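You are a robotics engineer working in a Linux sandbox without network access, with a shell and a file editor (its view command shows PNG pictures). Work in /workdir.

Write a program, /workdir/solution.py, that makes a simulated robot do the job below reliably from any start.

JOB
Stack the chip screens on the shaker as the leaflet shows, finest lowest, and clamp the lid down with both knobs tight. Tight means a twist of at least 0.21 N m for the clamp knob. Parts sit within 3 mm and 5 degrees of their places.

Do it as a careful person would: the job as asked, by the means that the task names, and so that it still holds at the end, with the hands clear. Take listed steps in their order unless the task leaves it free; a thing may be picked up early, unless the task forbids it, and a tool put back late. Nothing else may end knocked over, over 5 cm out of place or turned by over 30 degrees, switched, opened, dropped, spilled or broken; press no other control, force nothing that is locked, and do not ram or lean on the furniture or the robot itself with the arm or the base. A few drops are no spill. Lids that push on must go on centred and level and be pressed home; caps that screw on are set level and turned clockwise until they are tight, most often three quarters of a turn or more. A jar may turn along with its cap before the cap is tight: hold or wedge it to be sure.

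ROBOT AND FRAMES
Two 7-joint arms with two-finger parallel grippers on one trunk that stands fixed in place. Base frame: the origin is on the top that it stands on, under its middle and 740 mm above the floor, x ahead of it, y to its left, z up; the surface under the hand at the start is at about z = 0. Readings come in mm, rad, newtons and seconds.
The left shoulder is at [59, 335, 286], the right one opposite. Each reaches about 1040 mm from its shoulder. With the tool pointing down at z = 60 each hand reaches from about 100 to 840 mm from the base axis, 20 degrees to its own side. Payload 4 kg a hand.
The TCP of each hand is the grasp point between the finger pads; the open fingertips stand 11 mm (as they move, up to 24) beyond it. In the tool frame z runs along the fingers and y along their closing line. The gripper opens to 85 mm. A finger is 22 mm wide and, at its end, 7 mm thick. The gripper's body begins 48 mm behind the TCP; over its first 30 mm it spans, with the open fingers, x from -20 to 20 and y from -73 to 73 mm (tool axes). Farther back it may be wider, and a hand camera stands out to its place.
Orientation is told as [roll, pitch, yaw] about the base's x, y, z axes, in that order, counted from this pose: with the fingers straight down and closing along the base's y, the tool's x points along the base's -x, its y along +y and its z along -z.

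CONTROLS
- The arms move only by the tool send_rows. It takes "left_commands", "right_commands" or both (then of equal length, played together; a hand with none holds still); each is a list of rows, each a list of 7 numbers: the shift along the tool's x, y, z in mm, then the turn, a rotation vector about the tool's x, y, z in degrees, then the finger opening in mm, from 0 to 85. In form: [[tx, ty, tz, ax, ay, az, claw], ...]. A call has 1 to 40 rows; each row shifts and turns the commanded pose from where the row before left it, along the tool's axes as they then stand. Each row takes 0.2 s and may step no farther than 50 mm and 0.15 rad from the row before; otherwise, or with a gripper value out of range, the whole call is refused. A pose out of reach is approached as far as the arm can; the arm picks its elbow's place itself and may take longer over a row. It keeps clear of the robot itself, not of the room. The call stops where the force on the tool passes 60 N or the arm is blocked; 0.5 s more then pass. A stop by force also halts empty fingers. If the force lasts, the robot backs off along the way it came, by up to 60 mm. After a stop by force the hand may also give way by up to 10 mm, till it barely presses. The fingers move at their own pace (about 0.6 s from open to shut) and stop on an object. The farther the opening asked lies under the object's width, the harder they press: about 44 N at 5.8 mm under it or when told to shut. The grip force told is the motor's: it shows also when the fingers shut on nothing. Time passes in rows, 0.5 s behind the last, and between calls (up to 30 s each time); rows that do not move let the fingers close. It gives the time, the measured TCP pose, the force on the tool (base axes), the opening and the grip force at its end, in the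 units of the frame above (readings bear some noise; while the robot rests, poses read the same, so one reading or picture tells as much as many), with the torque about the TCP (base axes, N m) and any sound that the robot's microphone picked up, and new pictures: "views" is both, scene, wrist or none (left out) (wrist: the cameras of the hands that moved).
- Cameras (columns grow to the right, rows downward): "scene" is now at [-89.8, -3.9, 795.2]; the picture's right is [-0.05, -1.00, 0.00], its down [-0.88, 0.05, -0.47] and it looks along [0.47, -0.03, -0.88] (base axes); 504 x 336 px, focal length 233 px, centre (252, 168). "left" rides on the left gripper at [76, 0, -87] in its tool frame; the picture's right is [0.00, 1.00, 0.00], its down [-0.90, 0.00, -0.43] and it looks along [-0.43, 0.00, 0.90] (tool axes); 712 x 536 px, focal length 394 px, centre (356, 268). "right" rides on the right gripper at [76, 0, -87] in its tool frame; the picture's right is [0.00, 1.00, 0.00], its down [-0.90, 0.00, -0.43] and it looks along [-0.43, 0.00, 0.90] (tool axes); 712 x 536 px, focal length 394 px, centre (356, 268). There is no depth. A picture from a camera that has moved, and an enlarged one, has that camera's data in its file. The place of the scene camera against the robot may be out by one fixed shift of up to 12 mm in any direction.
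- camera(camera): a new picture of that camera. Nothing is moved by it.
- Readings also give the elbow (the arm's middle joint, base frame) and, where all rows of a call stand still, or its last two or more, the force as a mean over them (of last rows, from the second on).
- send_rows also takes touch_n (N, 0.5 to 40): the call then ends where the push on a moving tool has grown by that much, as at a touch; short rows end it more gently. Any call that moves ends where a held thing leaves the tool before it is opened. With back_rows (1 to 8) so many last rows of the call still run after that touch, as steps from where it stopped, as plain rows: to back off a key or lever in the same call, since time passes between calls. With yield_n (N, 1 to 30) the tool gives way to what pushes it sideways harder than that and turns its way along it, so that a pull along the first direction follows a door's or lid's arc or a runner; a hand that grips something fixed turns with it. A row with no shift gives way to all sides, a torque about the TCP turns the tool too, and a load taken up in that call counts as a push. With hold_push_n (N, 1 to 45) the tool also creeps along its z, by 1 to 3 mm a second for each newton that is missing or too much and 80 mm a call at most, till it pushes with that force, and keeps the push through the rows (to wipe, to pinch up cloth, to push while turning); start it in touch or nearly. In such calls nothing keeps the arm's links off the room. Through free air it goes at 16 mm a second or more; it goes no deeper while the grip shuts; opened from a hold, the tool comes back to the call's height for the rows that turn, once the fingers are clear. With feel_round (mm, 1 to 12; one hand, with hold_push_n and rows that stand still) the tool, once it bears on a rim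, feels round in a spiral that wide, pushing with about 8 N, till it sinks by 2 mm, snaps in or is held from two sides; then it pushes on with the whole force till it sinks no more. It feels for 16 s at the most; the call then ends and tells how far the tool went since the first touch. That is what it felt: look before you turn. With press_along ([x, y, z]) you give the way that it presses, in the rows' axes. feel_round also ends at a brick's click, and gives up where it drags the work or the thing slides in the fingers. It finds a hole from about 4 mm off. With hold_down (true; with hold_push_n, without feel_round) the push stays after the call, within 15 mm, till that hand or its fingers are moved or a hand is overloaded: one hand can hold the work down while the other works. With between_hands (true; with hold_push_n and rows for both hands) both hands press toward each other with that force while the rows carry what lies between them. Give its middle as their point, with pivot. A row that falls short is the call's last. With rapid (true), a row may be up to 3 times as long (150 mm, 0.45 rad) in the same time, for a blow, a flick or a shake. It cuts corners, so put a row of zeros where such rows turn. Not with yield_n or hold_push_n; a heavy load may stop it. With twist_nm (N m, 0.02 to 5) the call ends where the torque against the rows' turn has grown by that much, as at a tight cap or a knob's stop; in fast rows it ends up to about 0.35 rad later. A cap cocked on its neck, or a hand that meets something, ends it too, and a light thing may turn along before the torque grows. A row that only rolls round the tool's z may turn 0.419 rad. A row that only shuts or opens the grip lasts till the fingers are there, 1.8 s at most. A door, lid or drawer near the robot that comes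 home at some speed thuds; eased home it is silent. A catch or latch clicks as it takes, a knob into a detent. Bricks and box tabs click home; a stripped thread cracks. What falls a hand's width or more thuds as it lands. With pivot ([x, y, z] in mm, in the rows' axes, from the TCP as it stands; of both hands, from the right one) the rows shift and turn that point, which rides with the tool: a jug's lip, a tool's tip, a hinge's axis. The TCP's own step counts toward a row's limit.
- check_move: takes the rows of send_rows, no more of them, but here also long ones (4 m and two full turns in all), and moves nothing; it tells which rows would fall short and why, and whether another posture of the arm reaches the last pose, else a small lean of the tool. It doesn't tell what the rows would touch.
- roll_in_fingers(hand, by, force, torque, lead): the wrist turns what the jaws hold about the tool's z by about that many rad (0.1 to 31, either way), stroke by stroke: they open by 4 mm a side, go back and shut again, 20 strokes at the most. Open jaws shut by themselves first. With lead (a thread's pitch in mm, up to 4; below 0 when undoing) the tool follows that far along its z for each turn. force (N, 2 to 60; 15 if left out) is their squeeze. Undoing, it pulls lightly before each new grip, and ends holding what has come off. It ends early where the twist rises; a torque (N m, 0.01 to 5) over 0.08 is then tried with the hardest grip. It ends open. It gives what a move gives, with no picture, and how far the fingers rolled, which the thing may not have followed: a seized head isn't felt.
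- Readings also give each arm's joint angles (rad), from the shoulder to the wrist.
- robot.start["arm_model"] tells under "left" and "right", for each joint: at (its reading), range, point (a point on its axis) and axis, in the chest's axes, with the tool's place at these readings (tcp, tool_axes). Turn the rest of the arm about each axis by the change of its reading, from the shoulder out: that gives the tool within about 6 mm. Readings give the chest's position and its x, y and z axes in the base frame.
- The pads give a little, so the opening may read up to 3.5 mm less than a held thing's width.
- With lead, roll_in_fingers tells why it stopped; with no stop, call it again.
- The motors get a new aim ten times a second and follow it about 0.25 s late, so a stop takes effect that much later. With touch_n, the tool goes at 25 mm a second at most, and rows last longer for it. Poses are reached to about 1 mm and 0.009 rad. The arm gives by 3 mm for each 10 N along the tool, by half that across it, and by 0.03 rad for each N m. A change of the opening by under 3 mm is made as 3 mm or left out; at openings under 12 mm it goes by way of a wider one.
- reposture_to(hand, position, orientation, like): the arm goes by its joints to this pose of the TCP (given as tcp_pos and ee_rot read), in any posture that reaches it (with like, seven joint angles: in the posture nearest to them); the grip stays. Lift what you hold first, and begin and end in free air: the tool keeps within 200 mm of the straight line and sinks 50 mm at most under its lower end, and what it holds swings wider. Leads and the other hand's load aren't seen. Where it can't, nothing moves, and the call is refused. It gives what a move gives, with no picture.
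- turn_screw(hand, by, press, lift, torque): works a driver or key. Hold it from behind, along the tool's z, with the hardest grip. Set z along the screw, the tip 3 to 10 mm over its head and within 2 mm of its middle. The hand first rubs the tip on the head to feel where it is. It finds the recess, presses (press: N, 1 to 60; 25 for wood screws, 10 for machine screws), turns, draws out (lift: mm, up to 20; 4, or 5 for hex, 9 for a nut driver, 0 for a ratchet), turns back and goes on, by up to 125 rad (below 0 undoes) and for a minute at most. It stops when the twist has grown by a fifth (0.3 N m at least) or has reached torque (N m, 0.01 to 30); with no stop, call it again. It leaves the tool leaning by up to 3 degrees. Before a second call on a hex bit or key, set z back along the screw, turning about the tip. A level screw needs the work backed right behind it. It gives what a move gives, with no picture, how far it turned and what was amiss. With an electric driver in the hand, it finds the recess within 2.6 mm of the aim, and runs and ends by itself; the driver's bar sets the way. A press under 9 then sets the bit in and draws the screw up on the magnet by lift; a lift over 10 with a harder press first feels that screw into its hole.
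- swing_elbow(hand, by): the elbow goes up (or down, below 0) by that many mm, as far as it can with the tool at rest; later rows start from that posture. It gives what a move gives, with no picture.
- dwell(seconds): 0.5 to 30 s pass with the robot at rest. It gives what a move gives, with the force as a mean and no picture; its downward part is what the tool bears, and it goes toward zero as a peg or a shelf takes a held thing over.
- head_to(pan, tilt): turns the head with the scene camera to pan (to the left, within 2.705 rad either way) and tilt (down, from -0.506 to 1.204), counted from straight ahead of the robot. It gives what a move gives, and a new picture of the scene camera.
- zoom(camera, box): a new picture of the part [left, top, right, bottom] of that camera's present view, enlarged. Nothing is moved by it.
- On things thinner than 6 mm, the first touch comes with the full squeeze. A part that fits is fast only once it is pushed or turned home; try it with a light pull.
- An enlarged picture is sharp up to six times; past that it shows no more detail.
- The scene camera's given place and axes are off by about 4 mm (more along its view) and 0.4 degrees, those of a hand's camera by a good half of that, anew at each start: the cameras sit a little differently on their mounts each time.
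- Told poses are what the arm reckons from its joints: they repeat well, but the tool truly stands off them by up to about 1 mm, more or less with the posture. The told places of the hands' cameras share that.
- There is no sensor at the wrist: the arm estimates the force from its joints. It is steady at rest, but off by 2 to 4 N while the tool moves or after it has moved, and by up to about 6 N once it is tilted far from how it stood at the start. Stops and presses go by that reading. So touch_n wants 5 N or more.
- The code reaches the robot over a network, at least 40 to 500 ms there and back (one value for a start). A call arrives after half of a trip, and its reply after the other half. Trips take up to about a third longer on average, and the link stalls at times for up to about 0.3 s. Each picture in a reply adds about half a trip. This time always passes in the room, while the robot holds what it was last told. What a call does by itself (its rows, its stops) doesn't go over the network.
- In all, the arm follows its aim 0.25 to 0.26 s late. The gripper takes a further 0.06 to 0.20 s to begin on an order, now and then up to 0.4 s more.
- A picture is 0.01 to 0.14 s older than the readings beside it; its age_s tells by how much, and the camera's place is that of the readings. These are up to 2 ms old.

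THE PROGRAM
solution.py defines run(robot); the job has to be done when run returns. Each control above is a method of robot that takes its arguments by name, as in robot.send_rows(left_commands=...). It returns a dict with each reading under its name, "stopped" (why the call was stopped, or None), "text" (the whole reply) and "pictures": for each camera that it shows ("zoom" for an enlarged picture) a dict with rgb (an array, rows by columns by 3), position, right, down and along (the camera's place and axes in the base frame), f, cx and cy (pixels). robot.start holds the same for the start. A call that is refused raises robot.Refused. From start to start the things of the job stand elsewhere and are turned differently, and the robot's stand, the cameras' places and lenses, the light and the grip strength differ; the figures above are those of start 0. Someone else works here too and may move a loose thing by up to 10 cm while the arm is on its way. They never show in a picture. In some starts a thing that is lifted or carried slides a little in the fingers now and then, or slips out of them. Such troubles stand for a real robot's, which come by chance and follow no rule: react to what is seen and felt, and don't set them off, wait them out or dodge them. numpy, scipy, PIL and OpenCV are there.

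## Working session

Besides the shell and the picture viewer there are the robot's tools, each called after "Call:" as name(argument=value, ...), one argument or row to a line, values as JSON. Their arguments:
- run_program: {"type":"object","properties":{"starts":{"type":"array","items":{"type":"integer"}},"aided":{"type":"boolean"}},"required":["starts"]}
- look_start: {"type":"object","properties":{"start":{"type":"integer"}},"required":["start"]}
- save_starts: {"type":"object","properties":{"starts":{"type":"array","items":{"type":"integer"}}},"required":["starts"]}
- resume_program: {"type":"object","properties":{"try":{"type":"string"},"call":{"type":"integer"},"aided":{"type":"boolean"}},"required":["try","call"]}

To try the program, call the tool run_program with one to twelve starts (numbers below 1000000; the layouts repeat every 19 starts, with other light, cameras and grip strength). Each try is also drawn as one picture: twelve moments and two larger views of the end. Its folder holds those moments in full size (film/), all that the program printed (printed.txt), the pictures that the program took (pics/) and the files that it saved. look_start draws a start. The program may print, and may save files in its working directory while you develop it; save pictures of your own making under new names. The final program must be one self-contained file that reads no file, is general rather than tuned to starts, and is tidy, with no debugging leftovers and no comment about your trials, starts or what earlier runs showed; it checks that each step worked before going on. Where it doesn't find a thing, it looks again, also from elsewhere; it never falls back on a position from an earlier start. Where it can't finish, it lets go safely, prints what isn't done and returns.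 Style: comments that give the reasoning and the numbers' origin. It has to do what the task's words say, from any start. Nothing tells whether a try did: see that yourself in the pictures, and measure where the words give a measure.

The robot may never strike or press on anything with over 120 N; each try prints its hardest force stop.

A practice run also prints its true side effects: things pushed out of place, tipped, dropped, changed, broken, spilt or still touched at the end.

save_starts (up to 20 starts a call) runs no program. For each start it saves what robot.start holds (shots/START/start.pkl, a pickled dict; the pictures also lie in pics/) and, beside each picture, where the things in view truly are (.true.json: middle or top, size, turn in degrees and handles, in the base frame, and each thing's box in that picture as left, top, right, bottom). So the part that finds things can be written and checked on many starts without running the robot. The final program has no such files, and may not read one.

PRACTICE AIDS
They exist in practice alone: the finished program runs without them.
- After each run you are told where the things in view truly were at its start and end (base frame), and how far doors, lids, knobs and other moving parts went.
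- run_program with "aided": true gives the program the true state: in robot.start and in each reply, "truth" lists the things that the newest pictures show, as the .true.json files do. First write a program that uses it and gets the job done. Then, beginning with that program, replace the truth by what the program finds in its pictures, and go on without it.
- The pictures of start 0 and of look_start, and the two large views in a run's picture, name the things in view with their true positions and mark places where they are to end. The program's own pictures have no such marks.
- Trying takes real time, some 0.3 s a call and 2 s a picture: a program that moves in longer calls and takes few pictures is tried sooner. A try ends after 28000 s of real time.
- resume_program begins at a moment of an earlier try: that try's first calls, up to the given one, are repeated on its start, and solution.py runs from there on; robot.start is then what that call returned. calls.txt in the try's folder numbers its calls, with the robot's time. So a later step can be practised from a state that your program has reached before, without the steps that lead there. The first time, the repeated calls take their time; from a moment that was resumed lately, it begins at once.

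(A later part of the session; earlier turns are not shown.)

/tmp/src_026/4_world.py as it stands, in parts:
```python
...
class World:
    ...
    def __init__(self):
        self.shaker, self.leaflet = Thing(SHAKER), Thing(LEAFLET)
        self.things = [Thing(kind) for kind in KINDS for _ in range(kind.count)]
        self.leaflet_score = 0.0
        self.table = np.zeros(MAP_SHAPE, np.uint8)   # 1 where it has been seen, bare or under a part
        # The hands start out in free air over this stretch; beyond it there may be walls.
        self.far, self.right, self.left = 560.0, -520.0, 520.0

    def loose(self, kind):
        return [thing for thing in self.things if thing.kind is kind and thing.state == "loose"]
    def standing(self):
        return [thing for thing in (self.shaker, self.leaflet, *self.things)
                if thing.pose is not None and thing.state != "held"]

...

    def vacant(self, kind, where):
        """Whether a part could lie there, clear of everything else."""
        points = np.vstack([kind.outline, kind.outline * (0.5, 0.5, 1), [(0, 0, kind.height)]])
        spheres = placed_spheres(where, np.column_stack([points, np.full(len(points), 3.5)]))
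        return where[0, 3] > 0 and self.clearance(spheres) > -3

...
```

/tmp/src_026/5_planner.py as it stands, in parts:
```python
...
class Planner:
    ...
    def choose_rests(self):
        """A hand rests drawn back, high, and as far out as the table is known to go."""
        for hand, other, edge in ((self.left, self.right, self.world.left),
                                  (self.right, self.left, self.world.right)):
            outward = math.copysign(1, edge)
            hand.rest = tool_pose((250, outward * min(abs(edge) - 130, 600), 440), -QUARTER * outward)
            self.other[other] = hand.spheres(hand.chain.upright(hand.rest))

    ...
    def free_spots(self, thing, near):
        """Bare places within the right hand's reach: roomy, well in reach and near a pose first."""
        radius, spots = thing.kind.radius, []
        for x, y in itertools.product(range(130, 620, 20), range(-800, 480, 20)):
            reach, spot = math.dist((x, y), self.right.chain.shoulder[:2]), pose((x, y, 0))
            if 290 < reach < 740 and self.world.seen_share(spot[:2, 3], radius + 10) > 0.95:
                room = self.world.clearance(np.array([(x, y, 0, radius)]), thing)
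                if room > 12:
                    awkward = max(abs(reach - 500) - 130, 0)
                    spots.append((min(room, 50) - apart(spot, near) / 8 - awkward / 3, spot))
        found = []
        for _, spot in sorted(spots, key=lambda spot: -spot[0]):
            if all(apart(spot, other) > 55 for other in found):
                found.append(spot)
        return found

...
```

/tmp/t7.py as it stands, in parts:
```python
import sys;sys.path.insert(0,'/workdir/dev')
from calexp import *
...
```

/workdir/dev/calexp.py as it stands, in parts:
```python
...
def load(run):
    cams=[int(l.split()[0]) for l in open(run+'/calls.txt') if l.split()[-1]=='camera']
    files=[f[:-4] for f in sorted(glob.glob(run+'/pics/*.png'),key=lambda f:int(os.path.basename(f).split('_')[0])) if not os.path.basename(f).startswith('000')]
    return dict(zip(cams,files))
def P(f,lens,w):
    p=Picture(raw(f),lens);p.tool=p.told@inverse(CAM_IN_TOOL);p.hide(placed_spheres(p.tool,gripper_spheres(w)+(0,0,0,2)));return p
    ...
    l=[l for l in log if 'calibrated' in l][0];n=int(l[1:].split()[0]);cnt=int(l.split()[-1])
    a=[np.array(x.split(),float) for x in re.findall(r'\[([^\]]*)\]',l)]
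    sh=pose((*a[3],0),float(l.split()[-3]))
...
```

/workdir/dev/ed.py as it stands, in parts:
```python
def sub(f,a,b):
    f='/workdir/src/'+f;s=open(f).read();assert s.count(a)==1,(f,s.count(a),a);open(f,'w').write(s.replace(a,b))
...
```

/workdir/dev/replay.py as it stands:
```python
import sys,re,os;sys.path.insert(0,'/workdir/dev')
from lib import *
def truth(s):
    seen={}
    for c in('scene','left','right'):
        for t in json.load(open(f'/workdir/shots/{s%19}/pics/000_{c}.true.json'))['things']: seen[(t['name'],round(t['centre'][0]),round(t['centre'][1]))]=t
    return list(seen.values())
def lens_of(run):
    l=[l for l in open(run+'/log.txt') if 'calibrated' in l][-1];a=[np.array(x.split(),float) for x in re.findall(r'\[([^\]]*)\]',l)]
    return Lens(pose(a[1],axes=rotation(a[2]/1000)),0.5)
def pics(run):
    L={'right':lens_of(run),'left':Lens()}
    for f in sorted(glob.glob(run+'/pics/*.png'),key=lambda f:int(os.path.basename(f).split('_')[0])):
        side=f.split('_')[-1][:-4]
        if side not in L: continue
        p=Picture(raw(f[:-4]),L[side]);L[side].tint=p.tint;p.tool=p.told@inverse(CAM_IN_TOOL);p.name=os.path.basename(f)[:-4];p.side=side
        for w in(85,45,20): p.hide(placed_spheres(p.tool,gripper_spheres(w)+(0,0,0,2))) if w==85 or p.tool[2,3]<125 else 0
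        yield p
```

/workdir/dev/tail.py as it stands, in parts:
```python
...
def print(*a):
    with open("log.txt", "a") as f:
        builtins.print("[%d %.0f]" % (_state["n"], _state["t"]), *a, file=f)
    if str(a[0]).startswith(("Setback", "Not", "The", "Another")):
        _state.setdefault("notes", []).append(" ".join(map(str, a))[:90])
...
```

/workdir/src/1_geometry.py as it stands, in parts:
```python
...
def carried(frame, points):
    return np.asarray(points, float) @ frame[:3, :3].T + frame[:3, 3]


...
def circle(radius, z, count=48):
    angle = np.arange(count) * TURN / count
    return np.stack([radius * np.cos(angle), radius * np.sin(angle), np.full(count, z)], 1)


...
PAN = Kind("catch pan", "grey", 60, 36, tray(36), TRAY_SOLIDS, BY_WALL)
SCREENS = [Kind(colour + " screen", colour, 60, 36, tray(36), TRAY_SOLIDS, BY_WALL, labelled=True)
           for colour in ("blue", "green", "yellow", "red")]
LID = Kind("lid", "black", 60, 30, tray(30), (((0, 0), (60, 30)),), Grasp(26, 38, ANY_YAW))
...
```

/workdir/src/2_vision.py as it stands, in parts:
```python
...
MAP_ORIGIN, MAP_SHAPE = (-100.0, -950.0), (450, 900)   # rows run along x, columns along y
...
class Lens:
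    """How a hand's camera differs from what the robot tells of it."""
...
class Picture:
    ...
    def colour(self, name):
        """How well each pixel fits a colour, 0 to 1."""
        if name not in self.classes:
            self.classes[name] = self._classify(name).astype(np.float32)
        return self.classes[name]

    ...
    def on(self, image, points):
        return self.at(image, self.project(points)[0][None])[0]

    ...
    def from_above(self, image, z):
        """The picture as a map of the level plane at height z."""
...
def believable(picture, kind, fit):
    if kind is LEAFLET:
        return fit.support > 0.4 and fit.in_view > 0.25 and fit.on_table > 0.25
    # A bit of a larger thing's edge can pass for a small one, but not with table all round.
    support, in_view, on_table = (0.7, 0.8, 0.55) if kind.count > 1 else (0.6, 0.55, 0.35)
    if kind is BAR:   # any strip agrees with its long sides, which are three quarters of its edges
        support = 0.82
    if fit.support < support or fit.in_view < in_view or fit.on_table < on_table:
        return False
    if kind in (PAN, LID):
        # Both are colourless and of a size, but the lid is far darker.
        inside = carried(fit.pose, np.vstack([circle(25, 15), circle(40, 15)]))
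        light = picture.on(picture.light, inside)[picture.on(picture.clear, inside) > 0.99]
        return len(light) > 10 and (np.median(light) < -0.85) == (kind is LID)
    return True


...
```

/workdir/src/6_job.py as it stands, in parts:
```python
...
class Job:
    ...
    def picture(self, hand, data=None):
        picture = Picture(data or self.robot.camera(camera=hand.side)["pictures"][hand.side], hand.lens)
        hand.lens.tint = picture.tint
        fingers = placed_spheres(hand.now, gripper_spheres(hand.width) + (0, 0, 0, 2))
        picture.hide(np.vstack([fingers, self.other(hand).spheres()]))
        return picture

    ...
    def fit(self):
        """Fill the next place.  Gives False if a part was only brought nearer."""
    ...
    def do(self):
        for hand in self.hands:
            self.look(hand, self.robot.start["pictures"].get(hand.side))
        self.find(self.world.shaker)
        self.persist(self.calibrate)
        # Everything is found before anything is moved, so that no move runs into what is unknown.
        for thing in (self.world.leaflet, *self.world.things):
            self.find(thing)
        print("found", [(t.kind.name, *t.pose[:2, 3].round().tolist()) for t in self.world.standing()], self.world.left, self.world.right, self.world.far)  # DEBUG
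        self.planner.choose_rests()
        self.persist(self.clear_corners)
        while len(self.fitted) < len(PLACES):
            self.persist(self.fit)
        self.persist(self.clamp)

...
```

```bash
cd /workdir; cat > /tmp/e4.py <<'E'
import sys;sys.path.insert(0,'/workdir/dev')
from ed import *
sub('2_vision.py','''    if kind in (PAN, LID):
        # Both are colourless and of a size, but the lid is far darker.
''','''    if kind is PAN:
        # A fine mesh looks just as grey, but has a coloured wall round it.
        wall = carried(fit.pose, np.vstack([circle(radius, kind.height) for radius in (42, 48, 54, 59)]))
        if any(picture.on(picture.colour(screen.colour), wall).mean() > 0.1 for screen in SCREENS):
            return False
    if kind in (PAN, LID):
        # Both are colourless and of a size, but only the lid is under half as light as the table.
''')
sub('2_vision.py','(np.median(light) < -0.85) == (kind is LID)','(np.median(light) < math.log(0.49)) == (kind is LID)')
E
python3 /tmp/e4.py; python3 /tmp/t7.py | sed 's/np.float64//g; s/array//g' | head -8 | cut -c1-220
python3 dev/mont.py /tmp/o.png 3 0 600 runs/027_start142/pics/004_right.png runs/027_start142/pics/103_right.png runs/027_start142/pics/150_right.png
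```

```text
3 004_right [-0.21  0.03] rim cool 0.24 green -0.08 light -0.20 blue 0.22 grey 0.52 [('blue ', ([ 253., -294.]), (0.83))]
5 007_right [-0.21  0.03] rim cool 0.25 green -0.07 light -0.26 blue 0.23 grey 0.55 [('blue ', ([ 253., -293.]), (0.82))]
15 020_right [-0.21  0.03] rim cool 0.23 green -0.07 light -0.24 blue 0.20 grey 0.49 [('blue ', ([ 252., -293.]), (0.88))]
23 031_right [-0.21  0.02] rim cool 0.29 green -0.08 light -0.29 blue 0.25 grey 0.53 [('blue ', ([ 253., -296.]), (0.79)), ('catch', ([ 521., -606.]), (0.6))]
32 045_right [-0.22  0.03] rim cool 0.27 green -0.08 light -0.36 blue 0.26 grey 0.44 [('blue ', ([ 245., -313.]), (0.95))]
36 050_right [-0.21  0.03] rim cool 0.86 green -0.16 light -0.58 blue 0.60 grey 0.25 [('blue ', ([ 247., -307.]), (0.64))]
60 082_right [-0.22  0.03] rim cool 0.87 green -0.15 light -0.58 blue 0.63 grey 0.17 [('blue ', ([ 244., -301.]), (0.9))]
62 084_right [-0.21  0.02] rim cool 0.51 green -0.13 light -0.36 blue 0.39 grey 0.28 [('blue ', ([ 246., -307.]), (1.0))]
(1800, 451)
```

View /workdir/runs/027_start142/film.png

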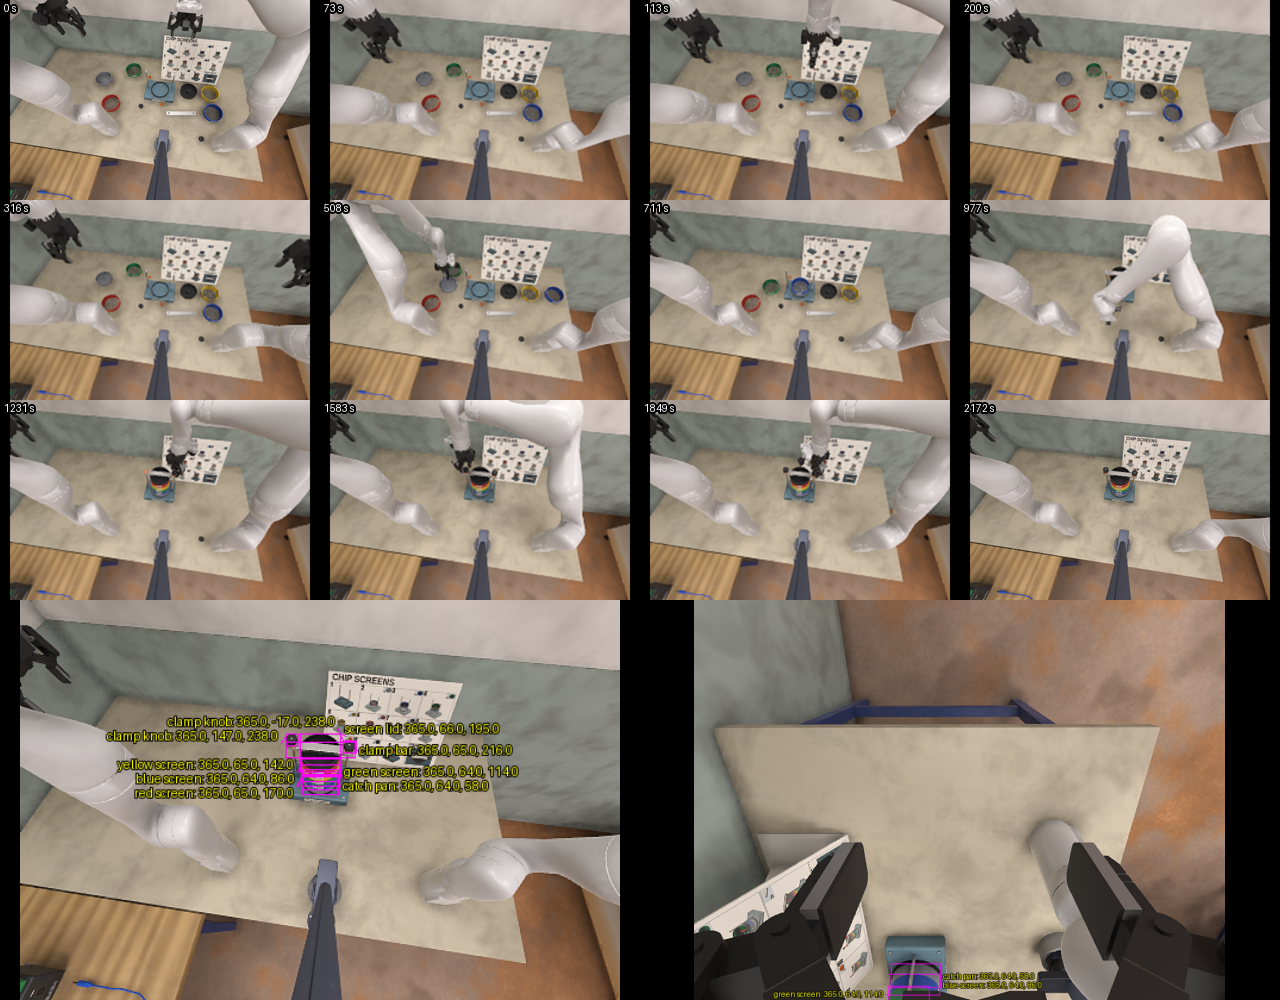

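```bash
cd /workdir; grep -h "found" runs/02[4567]_*/log.txt | sed 's/.*shaker., \([-0-9.]*\), \([-0-9.]*\)).*)\]/\1 \2/' | awk '{printf "sy%d L%+d R%+d | ",$2,$3-$2,$4-$2}'; cat > /tmp/t10.py <<'E'
import sys;sys.path.insert(0,'/workdir/dev')
from calexp import *
run=sys.argv[1];n=int(sys.argv[2]);sy=float(sys.argv[3]);M=load(run);Ls={k:Lens() for k in('left','right')}
cnt=np.zeros(MAP_SHAPE);tot=np.zeros(MAP_SHAPE)
for c,f in [(0,run+'/pics/000_right'),(0,run+'/pics/000_left')]+[(c,f) for c,f in M.items() if c<=n]:
    L=Ls[f.split('_')[-1]];p=P(f,L,85);L.tint=p.tint
    m=p.from_above(p.colour('table')*p.clear,0)>.5;cnt+=m;tot+=p.from_above(p.clear,0)>.5
    off=m[:,:int((sy-610+950)/2)].sum()
    if off>200: print(c,f,p.tint.round(2),off)
a=np.dstack([(cnt>0)*255]*3).astype(np.uint8);b=np.dstack([(cnt/np.maximum(tot,1)*255)]*3).astype(np.uint8)
for i in(a,b): i[:,int((sy-600+950)/2)]=(255,0,0)
Image.fromarray(np.vstack([a[::-1,::-1],b[::-1,::-1]])).save('/tmp/o.png')
E
echo; python3 /tmp/t10.py runs/027_start142 114 65
```

```text
sy-385 L+967 R-565 | sy-84 L+932 R-866 | sy-34 L+882 R-742 | sy-185 L+705 R-747 | sy-86 L+780 R-734 | sy15 L+833 R-723 | sy15 L+833 R-739 | sy15 L+833 R-717 | sy-186 L+738 R-724 | sy-335 L+967 R-615 | sy65 L+783 R-729 | sy-84 L+932 R-866 | sy-85 L+777 R-739 | sy-85 L+717 R-733 | sy-186 L+970 R-754 | sy212 L-212 R-212 | sy65 L+783 R-703 | sy-85 L+715 R-717 | sy-285 L+971 R-627 | sy-384 L+964 R-566 | sy-85 L+761 R-745 | sy-36 L+788 R-914 | sy-185 L+713 R-685 | sy-85 L+719 R-675 | sy16 L+832 R-582 | sy14 L+742 R-670 | sy16 L+832 R-966 | sy-284 L+804 R-584 | sy-185 L+787 R-679 | sy-335 L+969 R-595 | sy65 L+783 R-1015 | 
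3 runs/027_start142/pics/004_right [-0.21  0.03] 5009
15 runs/027_start142/pics/020_right [-0.21  0.03] 2580
17 runs/027_start142/pics/023_right [-0.22  0.03] 9805
21 runs/027_start142/pics/029_right [-0.26 -0.01] 2916
23 runs/027_start142/pics/031_right [-0.21  0.02] 9785
32 runs/027_start142/pics/045_right [-0.22  0.03] 5714
44 runs/027_start142/pics/061_right [-0.22  0.03] 2630
46 runs/027_start142/pics/063_right [-0.22  0.03] 2236
48 runs/027_start142/pics/065_right [-0.22  0.03] 1474
60 runs/027_start142/pics/082_right [-0.22  0.03] 3041
62 runs/027_start142/pics/084_right [-0.21  0.02] 1264
72 runs/027_start142/pics/096_right [-0.22  0.02] 2103
74 runs/027_start142/pics/098_right [-0.21  0.03] 2073
76 runs/027_start142/pics/101_right [-0.21  0.03] 5740
78 runs/027_start142/pics/103_right [-0.21  0.02] 909
90 runs/027_start142/pics/118_right [-0.21  0.02] 2380
94 runs/027_start142/pics/123_right [-0.21  0.03] 1661
102 runs/027_start142/pics/132_right [-0.21  0.02] 3701
104 runs/027_start142/pics/134_right [-0.22  0.03] 445
```

View /tmp/o.png

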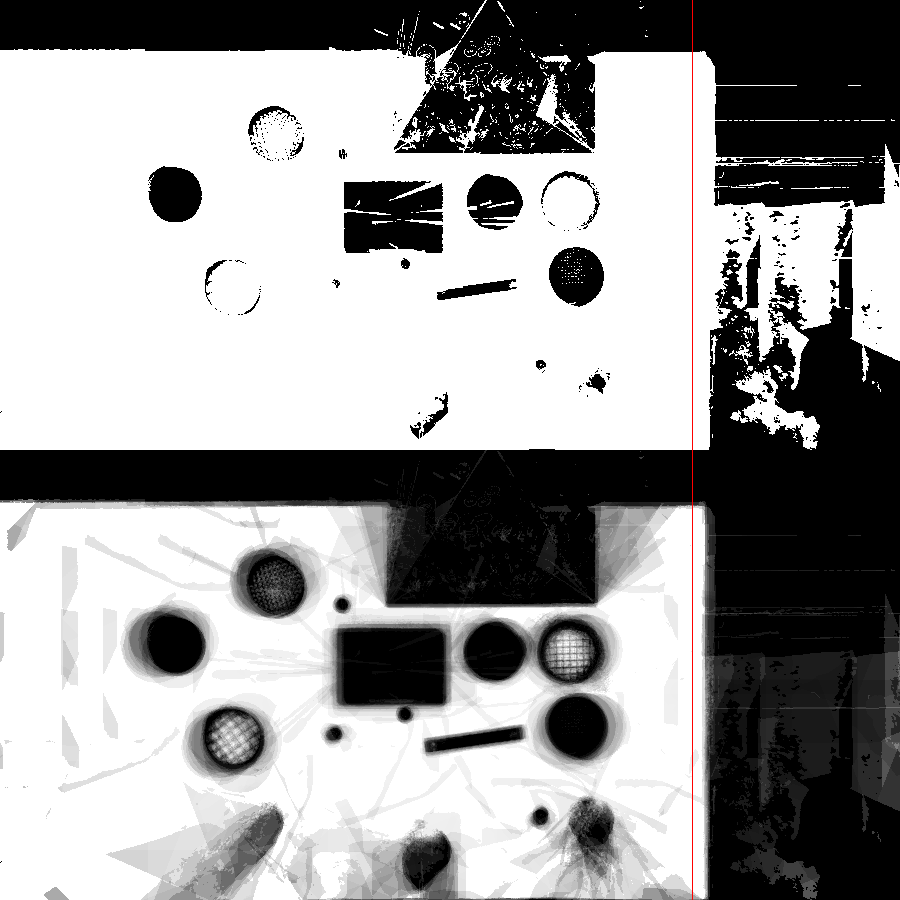

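```bash
cd /workdir; cat > /tmp/t11.py <<'E'
import sys;sys.path.insert(0,'/workdir/dev')
from calexp import *
import ast
ims=[]
for run in sorted(glob.glob('runs/02[67]_*')):
    M=load(run);Ls={k:Lens() for k in('left','right')};log=open(run+'/log.txt').read().split('\n')
    l=[l for l in log if '] found' in l][0];n=int(l[1:].split()[0]);T=ast.literal_eval(l[l.index('found')+6:l.rindex(']')+1])
    rel=[np.array(re.findall(r'\[([^\]]*)\]',l)[-1].split(),float) for l in log if 'relay' in l]
    cnt=np.zeros(MAP_SHAPE,np.float32);tot=cnt.copy()
    for c,f in [(0,run+'/pics/000_right'),(0,run+'/pics/000_left')]+[(c,f) for c,f in M.items() if c<=n]:
        L=Ls[f.split('_')[-1]];p=P(f,L,85);L.tint=p.tint
        cnt+=p.from_above(p.colour('table')*p.clear,0)>.5;tot+=p.from_above(p.clear,0)>.5
    b=np.dstack([np.where(tot==0,0,cnt/np.maximum(tot,1)*255),np.where(tot==0,0,cnt/np.maximum(tot,1)*255),np.where(tot==0,90,(cnt>0)*255)]).astype(np.uint8)
    for x,y in rel: cv2.circle(b,(int((y+950)/2),int((x+100)/2)),12,(255,0,0),3)
    for _,x,y in T: cv2.circle(b,(int((y+950)/2),int((x+100)/2)),5,(0,200,0),-1)
    b=cv2.resize(np.ascontiguousarray(b[::-1,::-1]),None,fx=.5,fy=.5,interpolation=cv2.INTER_AREA);cv2.putText(b,run[-3:],(3,14),0,.5,(255,255,0),1);b[:,-2:]=(255,255,0);b[-2:]=(255,255,0);ims.append(b)
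Image.fromarray(np.vstack([np.hstack(ims[i:i+4]) for i in range(0,20,4)])).save('/tmp/o.png')
E
python3 /tmp/t11.py
```

```text
(no output)
```

View /tmp/o.png

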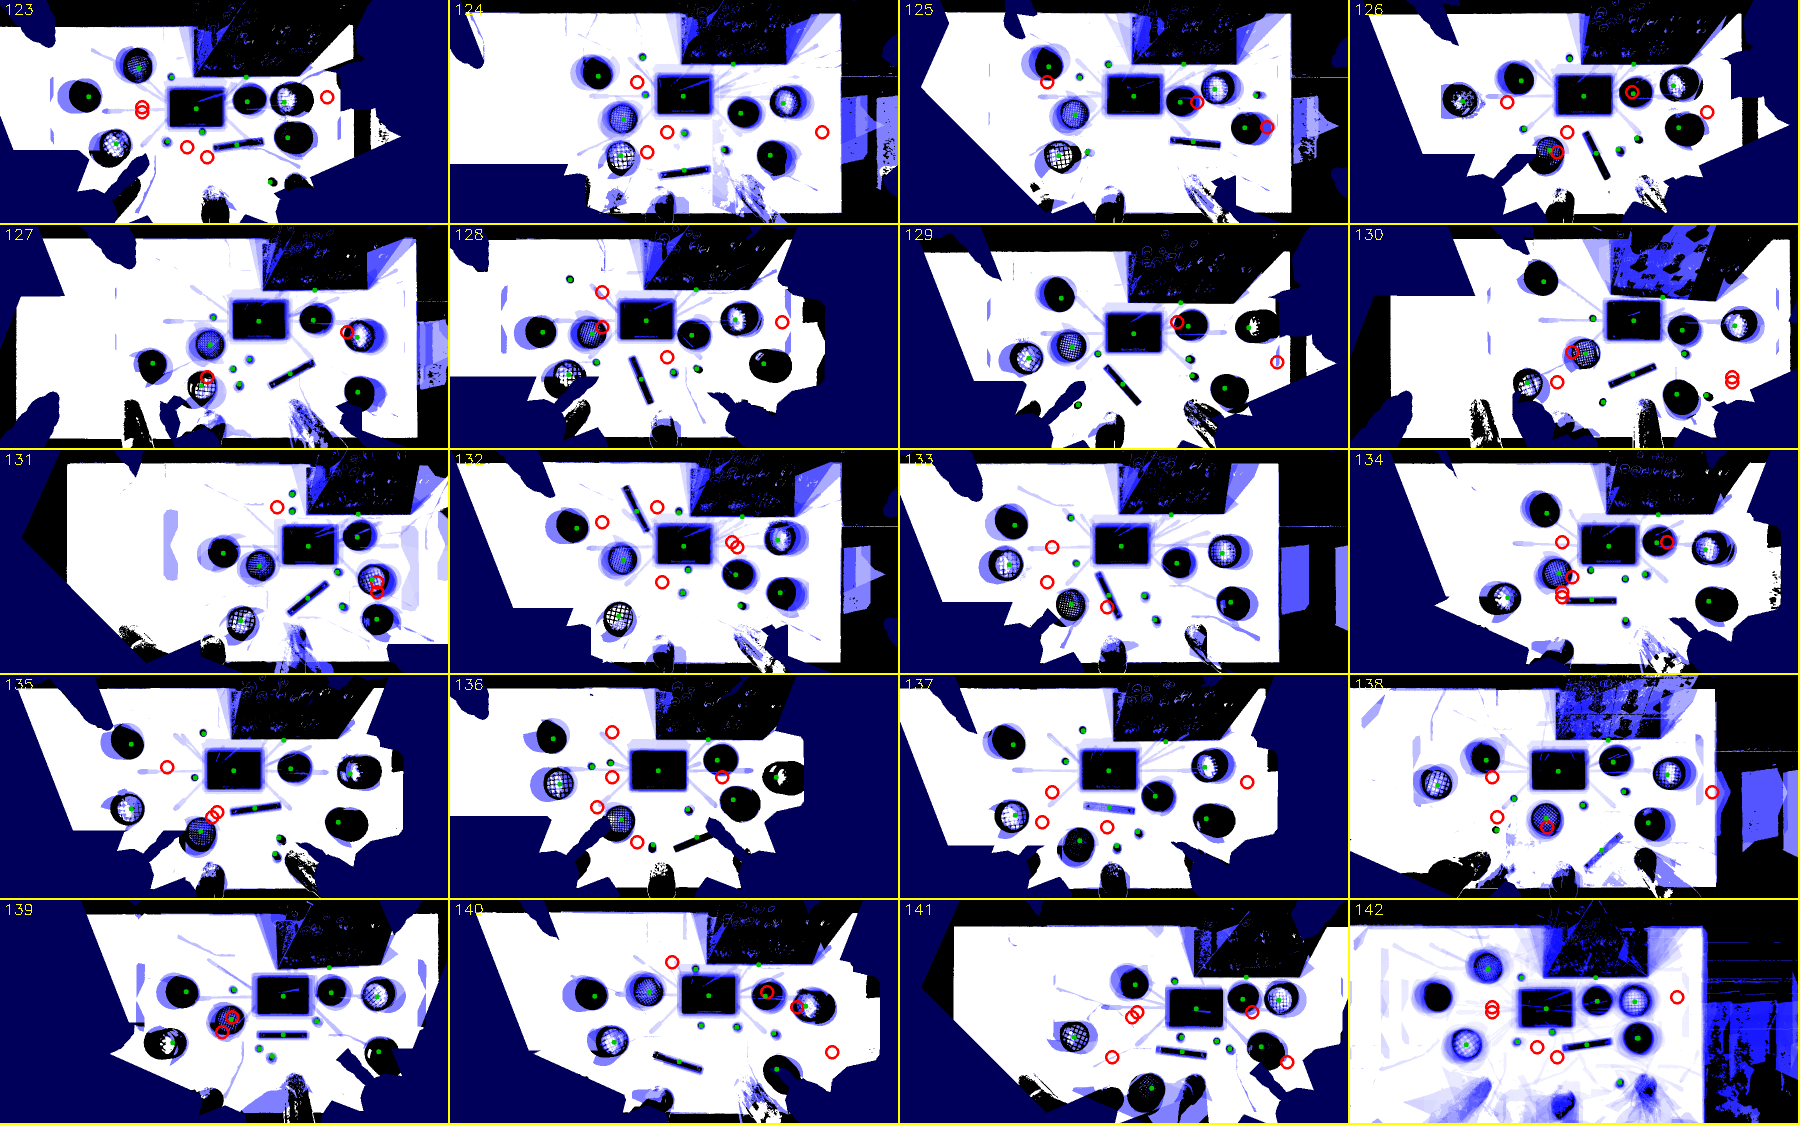

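```bash
cd /workdir; cat > /tmp/e5.py <<'E'
import sys;sys.path.insert(0,'/workdir/dev')
from ed import *
sub('4_world.py','''        self.far, self.right, self.left = 560.0, -520.0, 520.0
''','''        self.far, self.right, self.left = 560.0, -520.0, 520.0
        self.firm = None   # the least and the greatest y at which the table is sure to be
''')
sub('4_world.py','''    def vacant(self, kind, where):''','''    def note_firm_ground(self):
        """Something beige beyond the table's end may pass for table, but not where things stand."""
        ys = np.concatenate([carried(thing.pose, thing.kind.outline)[:, 1] for thing in self.standing()])
        self.firm = ys.min(), ys.max()

    def vacant(self, kind, where):''')
sub('5_planner.py','''        for x, y in itertools.product(range(130, 620, 20), range(-800, 480, 20)):
''','''        # With its middle 15 mm inside firm ground, a part cannot tip off the table.
        for x, y in itertools.product(range(130, 620, 20), np.arange(*np.add(self.world.firm, (15, -15)), 20)):
''')
sub('6_job.py','''        self.planner.choose_rests()
''','''        self.world.note_firm_ground()
        self.planner.choose_rests()
''')
E
python3 /tmp/e5.py; ./build.sh dev/tail.py; (dev/many.sh $(seq 0 18) $(seq 19 37) > /tmp/h1.txt; NUDGE=0.15 SLIP=0.1 dev/many.sh $(seq 1000 1018) > /tmp/h2.txt); cat /tmp/h1.txt /tmp/h2.txt
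```

```text
2091 solution.py
Still running in the background as job /tmp/bash_jobs.1000/37f7d18a42ee (pid 12613).
```

```bash
sleep 575; cat /tmp/h1.txt
```

```text
0 OK t1276 cpu48 picks26 rep3 pics112 gap2 0  
1 OK t1327 cpu62 picks28 rep1 pics121 gap2 0  
2 OK t1252 cpu49 picks26 rep3 pics109 gap2 0  
3 OK t1341 cpu52 picks28 rep3 pics123 gap2 0  
4 OK t1283 cpu64 picks27 rep3 pics115 gap1 1 ['Setback: the right arm cannot take the lid that way'] 
5 OK t1282 cpu52 picks27 rep1 pics115 gap2 0  
6 OK t1286 cpu80 picks26 rep5 pics113 gap2 0  
7 OK t1296 cpu92 picks27 rep5 pics120 gap1 0  
8 OK t1346 cpu111 picks28 rep6 pics122 gap1 0  
9 OK t1357 cpu59 picks28 rep3 pics124 gap2 0  
10 OK t1282 cpu57 picks27 rep3 pics116 gap2 0  
11 OK t1164 cpu55 picks24 rep1 pics98 gap2 0  
12 OK t1321 cpu64 picks27 rep2 pics114 gap2 0  ['short right [365. -56. 178.] [ 0.2  0.5 -0.7  1.8  0.4  0.9  3. ] n30']
13 OK t1214 cpu65 picks25 rep3 pics104 gap2 1 ['Setback: the right arm cannot take the green screen that way'] 
14 OK t1250 cpu71 picks26 rep9 pics110 gap2 0  
15 OK t1260 cpu95 picks26 rep7 pics109 gap2 1 ['Another view is needed: no way for the right hand'] 
16 OK t1295 cpu83 picks27 rep5 pics116 gap1 0  
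17 OK t1246 cpu80 picks26 rep3 pics111 gap2 0  
18 OK t1302 cpu52 picks28 rep3 pics120 gap2 0  
19 OK t1266 cpu42 picks26 rep3 pics111 gap2 0  
20 OK t1334 cpu81 picks28 rep6 pics120 gap2 0  
21 OK t1290 cpu53 picks26 rep5 pics113 gap2 0  
22 OK t1266 cpu55 picks26 rep4 pics111 gap2 0  
23 OK t1270 cpu71 picks25 rep5 pics107 gap1 0  
24 OK t1258 cpu45 picks26 rep3 pics112 gap2 0  
25 OK t1290 cpu74 picks27 rep7 pics114 gap2 0  
26 OK t1286 cpu80 picks26 rep5 pics115 gap2 0  
27 OK t1327 cpu97 picks28 rep3 pics123 gap1 0  
28 OK t1357 cpu76 picks28 rep4 pics124 gap2 0  
29 OK t1285 cpu57 picks27 rep4 pics119 gap2 0  
30 OK t1177 cpu58 picks24 rep2 pics98 gap2 0  
31 OK t1348 cpu72 picks27 rep6 pics118 gap2 0  
32 OK t1214 cpu53 picks25 rep2 pics105 gap2 0  
33 OK t1275 cpu73 picks26 rep7 pics112 gap2 0  
34 OK t1231 cpu84 picks26 rep4 pics106 gap2 1 ['Another view is needed: no way for the right hand'] 
35 OK t1271 cpu75 picks26 rep5 pics111 gap2 0  
36 OK t1242 cpu75 picks26 rep3 pics114 gap2 0  
37 OK t1308 cpu58 picks27 rep2 pics116 gap2 0  
```

```bash
cd /workdir; for i in $(seq 56); do [ -f /tmp/bash_jobs.1000/37f7d18a42ee/rc ] && break; sleep 10; done; cut -c1-200 /tmp/h2.txt
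```

```text
(no output)
```

```bash
cut -c1-250 /tmp/h2.txt; sed -n 60,200p /workdir/dev/fake.py | cut -c1-220 | grep -n -i "slip\|nudge"
```

```text
FAKE slip green screen
FAKE slip green screen
FAKE slip green screen
FAKE slip green screen
FAKE slip green screen
FAKE slip red screen
FAKE slip red screen
FAKE slip red screen
FAKE slip clamp bar
FAKE slip clamp bar
FAKE slip washer
FAKE slip washer
FAKE slip catch pan
FAKE slip blue screen
FAKE slip catch pan
FAKE slip blue screen
FAKE slip blue screen
FAKE slip blue screen
FAKE slip red screen
FAKE slip red screen
FAKE slip red screen
FAKE slip red screen
FAKE slip red screen
FAKE slip red screen
FAKE slip lid
FAKE slip clamp bar
FAKE slip clamp bar
FAKE slip clamp bar
FAKE slip washer
FAKE slip washer
FAKE slip washer
FAKE slip washer
FAKE slip washer
FAKE slip knob
FAKE slip knob
FAKE slip knob
FAKE slip knob
FAKE slip knob
FAKE slip knob
FAKE slip knob
FAKE slip knob
FAKE slip knob
FAKE slip catch pan
FAKE slip catch pan
FAKE slip catch pan
FAKE slip catch pan
FAKE slip catch pan
FAKE slip catch pan
FAKE slip blue screen
FAKE slip blue screen
FAKE slip blue screen
FAKE slip blue screen
FAKE slip blue screen
FAKE slip blue screen
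FAKE slip blue screen
FAKE slip blue screen
FAKE slip blue screen
FAKE slip blue screen
FAKE slip blue screen
FAKE slip blue screen
FAKE slip blue screen
FAKE slip blue screen
FAKE slip catch pan
FAKE slip catch pan
FAKE slip blue screen
FAKE slip blue screen
FAKE slip blue screen
FAKE slip blue screen
FAKE slip blue screen
FAKE slip blue screen
FAKE slip blue screen
FAKE slip blue screen
FAKE slip blue screen
FAKE slip blue screen
FAKE slip blue screen
FAKE slip blue screen
FAKE slip yellow screen
FAKE slip yellow screen
FAKE slip yellow screen
FAKE slip yellow screen
FAKE slip yellow screen
FAKE slip yellow screen
FAKE slip red screen
FAKE slip lid
FAKE slip lid
FAKE slip clamp bar
FAKE slip clamp bar
FAKE slip clamp bar
FAKE slip clamp bar
FAKE slip clamp bar
FAKE slip clamp bar
FAKE slip clamp bar
FAKE slip clamp bar
FAKE slip clamp bar
FAKE slip clamp bar
FAKE slip washer
FAKE slip washer
FAKE slip washer
FAKE slip washer
FAKE slip washer
FAKE slip washer
FAKE slip washer
FAKE slip washer
FAKE slip blue screen
FAKE slip blue screen
FAKE slip green screen
FAKE slip yellow screen
FAKE slip yellow screen
FAKE slip red screen
FAKE slip red screen
FAKE slip red screen
FAKE slip red screen
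FAKE slip red screen
FAKE slip red screen
FAKE slip red screen
FAKE slip lid
FAKE slip lid
FAKE slip lid
FAKE slip lid
FAKE slip lid
FAKE slip washer
FAKE slip washer
FAKE slip washer
FAKE slip washer
FAKE slip knob
FAKE slip knob
FAKE slip knob
FAKE slip catch pan
FAKE slip catch pan
FAKE slip catch pan
FAKE slip green screen
FAKE slip green screen
FAKE slip green screen
FAKE slip green screen
FAKE slip clamp bar
FAKE slip washer
FAKE slip washer
FAKE slip washer
FAKE slip washer
FAKE slip washer
FAKE slip washer
FAKE slip washer
FAKE slip washer
FAKE slip washer
FAKE slip knob
FAKE slip knob
FAKE slip knob
FAKE slip knob
FAKE slip knob
FAKE slip knob
FAKE slip knob
FAKE slip knob
FAKE slip knob
FAKE slip knob
FAKE slip catch pan
FAKE slip catch pan
FAKE slip catch pan
FAKE slip catch pan
FAKE slip blue screen
FAKE slip blue screen
FAKE slip blue screen
FAKE slip blue screen
FAKE slip blue screen
FAKE slip yellow screen
FAKE slip yellow screen
FAKE slip yellow screen
FAKE slip yellow screen
FAKE slip yellow screen
FAKE slip lid
FAKE slip lid
FAKE slip lid
FAKE slip lid
FAKE slip lid
FAKE slip clamp bar
FAKE slip clamp bar
FAKE slip clamp bar
FAKE slip clamp bar
FAKE slip washer
FAKE slip washer
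FAKE slip washer
FAKE slip washer
FAKE slip washer
FAKE slip washer
FAKE slip washer
FAKE slip washer
FAKE slip washer
FAKE slip washer
FAKE slip washer
FAKE slip washer
FAKE slip washer
FAKE slip washer
FAKE slip washer
FAKE slip washer
FAKE slip washer
FAKE slip washer
FAKE slip catch pan
FAKE slip catch pan
FAKE slip catch pan
FAKE slip catch pan
FAKE slip blue screen
FAKE slip blue screen
FAKE slip blue screen
FAKE slip blue screen
FAKE slip blue screen
FAKE slip blue screen
FAKE slip blue screen
FAKE slip blue screen
FAKE slip blue screen
FAKE slip green screen
FAKE slip red screen
FAKE slip red screen
FAKE slip red screen
FAKE slip red screen
FAKE slip clamp bar
FAKE slip washer
FAKE slip washer
FAKE slip washer
FAKE slip washer
FAKE slip washer
FAKE slip washer
FAKE slip washer
FAKE slip knob
FAKE slip knob
FAKE slip catch pan
FAKE slip catch pan
FAKE slip catch pan
FAKE slip catch pan
FAKE slip catch pan
FAKE slip catch pan
FAKE slip catch pan
FAKE slip blue screen
FAKE slip blue screen
FAKE slip blue screen
FAKE slip blue screen
FAKE slip blue screen
FAKE slip green screen
FAKE slip green screen
FAKE slip green screen
FAKE slip green screen
FAKE slip yellow screen
FAKE slip yellow screen
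FAKE slip yellow screen
FAKE slip washer
FAKE slip washer
FAKE slip washer
FAKE slip washer
FAKE slip washer
FAKE slip washer
FAKE slip knob
FAKE slip knob
FAKE slip knob
FAKE slip knob
FAKE slip knob
FAKE slip knob
FAKE slip knob
FAKE slip catch pan
FAKE slip blue screen
FAKE slip green screen
FAKE slip green screen
FAKE slip green screen
FAKE slip clamp bar
FAKE slip clamp bar
FAKE slip clamp bar
FAKE slip clamp bar
FAKE slip clamp bar
FAKE slip washer
FAKE slip washer
FAKE slip washer
FAKE slip washer
FAKE slip washer
FAKE slip washer
FAKE slip knob
FAKE slip knob
FAKE slip knob
FAKE slip knob
FAKE slip knob
FAKE slip knob
FAKE slip catch pan
FAKE slip catch pan
FAKE slip yellow screen
FAKE slip red screen
FAKE slip red screen
FAKE slip lid
FAKE slip lid
FAKE slip lid
FAKE slip lid
FAKE slip lid
FAKE slip lid
FAKE slip lid
FAKE slip lid
FAKE slip lid
FAKE slip lid
FAKE slip lid
FAKE slip clamp bar
FAKE slip clamp bar
FAKE slip clamp bar
FAKE slip clamp bar
FAKE slip clamp bar
FAKE slip clamp bar
FAKE slip clamp bar
FAKE slip clamp bar
FAKE slip washer
FAKE slip washer
FAKE slip washer
FAKE slip washer
FAKE slip washer
FAKE slip washer
FAKE slip washer
FAKE slip washer
FAKE slip washer
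FAKE slip washer
FAKE slip washer
FAKE slip washer
FAKE slip washer
FAKE slip knob
FAKE slip knob
FAKE slip knob
FAKE slip knob
FAKE slip catch pan
FAKE slip catch pan
FAKE slip blue screen
FAKE slip blue screen
FAKE slip blue screen
FAKE slip blue screen
FAKE slip blue screen
FAKE slip yellow screen
FAKE slip yellow screen
FAKE slip red screen
FAKE slip red screen
FAKE slip red screen
FAKE slip red screen
FAKE slip red screen
FAKE slip red screen
FAKE slip lid
FAKE slip lid
FAKE slip clamp bar
FAKE slip clamp bar
FAKE slip clamp bar
FAKE slip clamp bar
FAKE slip clamp bar
FAKE slip clamp bar
FAKE slip washer
FAKE slip washer
FAKE slip washer
FAKE slip washer
FAKE slip washer
FAKE slip washer
FAKE slip washer
FAKE slip washer
FAKE slip washer
FAKE slip washer
FAKE slip washer
FAKE slip washer
FAKE slip washer
FAKE slip washer
FAKE slip catch pan
FAKE slip catch pan
FAKE slip blue screen
FAKE slip blue screen
FAKE slip blue screen
FAKE slip blue screen
FAKE slip green screen
FAKE slip yellow screen
FAKE slip yellow screen
FAKE slip red screen
FAKE slip red screen
FAKE slip red screen
FAKE slip clamp bar
FAKE slip clamp bar
FAKE slip clamp bar
FAKE slip clamp bar
FAKE slip washer
FAKE slip washer
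FAKE slip washer
FAKE slip washer
FAKE slip washer
FAKE slip washer
FAKE slip washer
FAKE slip washer
FAKE slip washer
FAKE slip washer
FAKE slip washer
FAKE slip washer
FAKE slip washer
FAKE slip green screen
FAKE slip green screen
FAKE slip green screen
FAKE slip yellow screen
FAKE slip yellow screen
FAKE slip yellow screen
FAKE slip yellow screen
FAKE slip yellow screen
FAKE slip yellow screen
FAKE slip red screen
FAKE slip clamp bar
FAKE slip washer
FAKE slip washer
FAKE slip washer
FAKE slip washer
FAKE slip washer
FAKE slip washer
FAKE slip washer
FAKE slip washer
FAKE slip washer
FAKE slip washer
FAKE slip washer
FAKE slip washer
FAKE slip washer
FAKE slip washer
FAKE slip washer
FAKE slip washer
FAKE slip washer
FAKE slip washer
FAKE slip washer
FAKE slip washer
FAKE slip washer
FAKE slip washer
FAKE slip blue screen
FAKE slip blue screen
FAKE slip blue screen
FAKE slip blue screen
FAKE slip blue screen
FAKE slip blue screen
FAKE slip yellow screen
FAKE slip red screen
FAKE slip red screen
FAKE slip red screen
FAKE slip red screen
FAKE slip red screen
FAKE slip red screen
FAKE slip red screen
FAKE slip red screen
FAKE slip red screen
FAKE slip lid
FAKE slip lid
FAKE slip lid
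FAKE slip lid
FAKE slip lid
FAKE slip clamp bar
FAKE slip clamp bar
FAKE slip clamp bar
FAKE slip clamp bar
FAKE slip clamp bar
FAKE slip washer
FAKE slip washer
FAKE slip washer
FAKE slip washer
FAKE slip washer
FAKE slip washer
FAKE slip washer
FAKE slip washer
FAKE slip knob
FAKE slip knob
FAKE slip knob
FAKE slip knob
FAKE slip knob
FAKE slip knob
FAKE slip knob
FAKE slip catch pan
FAKE slip catch pan
FAKE slip catch pan
FAKE slip catch pan
FAKE slip red screen
FAKE slip red screen
FAKE slip red screen
FAKE slip red screen
FAKE slip red screen
FAKE slip clamp bar
FAKE slip clamp bar
FAKE slip clamp bar
FAKE slip washer
FAKE slip washer
FAKE slip washer
FAKE slip washer
FAKE slip washer
FAKE slip knob
FAKE slip knob
FAKE slip knob
FAKE slip knob
FAKE slip knob
FAKE slip knob
FAKE slip knob
FAKE slip knob
FAKE slip knob
FAKE slip knob
FAKE slip knob
FAKE slip blue screen
FAKE slip green screen
FAKE slip yellow screen
FAKE slip yellow screen
FAKE slip red screen
FAKE slip lid
FAKE slip clamp bar
FAKE slip clamp bar
FAKE slip washer
FAKE slip washer
FAKE slip washer
FAKE slip washer
FAKE slip washer
FAKE slip washer
FAKE slip washer
FAKE slip washer
FAKE slip washer
FAKE slip washer
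FAKE slip washer
FAKE slip washer
FAKE slip knob
FAKE slip knob
FAKE slip knob
FAKE slip knob
FAKE slip knob
FAKE slip catch pan
FAKE slip blue screen
FAKE slip blue screen
FAKE slip blue screen
FAKE slip blue screen
FAKE slip blue screen
FAKE slip blue screen
FAKE slip blue screen
FAKE slip blue screen
FAKE slip blue screen
FAKE slip yellow screen
FAKE slip yellow screen
FAKE slip yellow screen
FAKE slip red screen
FAKE slip red screen
FAKE slip red screen
FAKE slip red screen
FAKE slip red screen
FAKE slip red screen
FAKE slip red screen
FAKE slip red screen
FAKE slip red screen
FAKE slip red screen
FAKE slip red screen
FAKE slip red screen
FAKE slip lid
FAKE slip clamp bar
FAKE slip clamp bar
FAKE slip clamp bar
FAKE slip clamp bar
FAKE slip clamp bar
FAKE slip clamp bar
FAKE slip clamp bar
FAKE slip clamp bar
FAKE slip clamp bar
FAKE slip washer
FAKE slip washer
FAKE slip washer
FAKE slip knob
FAKE slip knob
FAKE slip knob
1000 OK t2782 cpu227 picks51 rep17 pics354 gap2 28 ['Setback: the right hand was stopped: the held thing left the', 'Setback: the left hand was stopped: the held thing left the '] 
1001 OK t1874 cpu101 picks37 rep3 pics219 gap2 12 ['Setback: the right hand was stopped: the held thing left the'] 
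1002 FAIL 1 t588 cpu81 picks3 rep17 pics90 gap8 3 ['Setback: the left hand was stopped: the held thing left the ', 'Setback: the right hand was stopped: the held thing left the', 'Not finished, as the blue screen is nowhere to be seen.  Sti'] 
1003 FAIL 8 t2630 cpu220 picks51 rep12 pics448 gap2 42 ['Setback: the right hand was stopped: the held thing left the', 'Not finished, as too many setbacks.  Still to do: fit the wa'] 
1004 FAIL 1 t1240 cpu141 picks21 rep5 pics211 gap8 21 ['Setback: the right hand was stopped: the held thing left the', 'Not finished, as too many setbacks.  Still to do: fit the bl'] ['short right [632.  42. 270.] [ 0.6  1.2  0.3  0.1 -0.3  1.9  0.6]
1005 OK t2489 cpu188 picks49 rep2 pics330 gap2 24 ['Setback: the right hand was stopped: the held thing left the', 'Setback: the left hand was stopped: the held thing left the '] 
1006 OK t2679 cpu161 picks51 rep17 pics326 gap2 27 ['Setback: the left hand was stopped: the held thing left the ', 'Setback: the right hand was stopped: the held thing left the'] ['short right [578.  28. 174.] [ 0.7  1.2  0.3  0.3 -0.1  1.9  0.5] n2
1007 FAIL 8 t2473 cpu132 picks50 rep2 pics429 gap2 42 ['Setback: the left hand was stopped: the held thing left the ', 'Setback: the right hand was stopped: the held thing left the', 'Not finished, as too many setbacks.  Still to do: fit the wa'] 
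1008 OK t3042 cpu264 picks56 rep29 pics372 gap2 28 ['Setback: the right hand was stopped: the held thing left the', 'Setback: the left hand was stopped: the held thing left the '] 
1009 OK t3104 cpu172 picks58 rep7 pics428 gap2 32 ['Setback: the left hand was stopped: the held thing left the ', 'Setback: the right hand was stopped: the held thing left the'] 
1010 FAIL 9 t2616 cpu217 picks51 rep17 pics417 gap2 42 ['Setback: the left hand was stopped: the held thing left the ', 'Setback: the right hand was stopped: the held thing left the', 'Not finished, as too many setbacks.  Still to do: fit the kn'] 
1011 OK t2448 cpu154 picks46 rep13 pics298 gap2 22 ['Setback: the left hand was stopped: the held thing left the ', 'Setback: the right hand was stopped: the held thing left the'] 
1012 FAIL 7 t2378 cpu221 picks44 rep12 pics381 gap2 38 ['Setback: the right hand was stopped: the held thing left the', 'Setback: the left hand was stopped: the held thing left the ', 'Not finished, as too many setbacks.  Still to do: fit the wa'] 
1013 FAIL 7 t1980 cpu248 picks36 rep4 pics313 gap2 31 ['Setback: the right hand was stopped: the held thing left the', 'Setback: the left hand was stopped: the held thing left the ', 'Setback: no hand can take the washer'] 
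1014 FAIL 10 t2917 cpu255 picks53 rep17 pics445 gap2 42 ['Setback: the left hand was stopped: the held thing left the ', 'Setback: the right hand was stopped: the held thing left the', 'Not finished, as too many setbacks.  Still to do: fit the kn'] 
1015 FAIL 8 t2027 cpu181 picks41 rep8 pics351 gap2 34 ['Setback: the left hand was stopped: the held thing left the ', 'Setback: the right hand was stopped: the held thing left the', 'Not finished, as too many setbacks.  Still to do: fit the wa'] 
1016 OK t2653 cpu159 picks51 rep11 pics334 gap2 25 ['Setback: the left hand was stopped: the held thing left the ', 'Setback: the right hand was stopped: the held thing left the'] 
1017 OK t2801 cpu129 picks52 rep4 pics350 gap2 28 ['Setback: the right hand was stopped: the held thing left the', 'Setback: the left hand was stopped: the held thing left the '] 
1018 FAIL 9 t2688 cpu195 picks51 rep19 pics448 gap2 42 ['Setback: the right hand was stopped: the held thing left the', 'Setback: the left hand was stopped: the held thing left the ', 'Not finished, as too many setbacks.  Still to do: fit the kn'] 
27:            if s.held[k] and not touch_n and s.rng.random()<s.slip:
31:                    th.pose,th.state,s.held[k],s.w[k]=p,'loose',None,0.;print('FAKE slip',th.kind.name);return s.reply('the held thing left the tool')
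```

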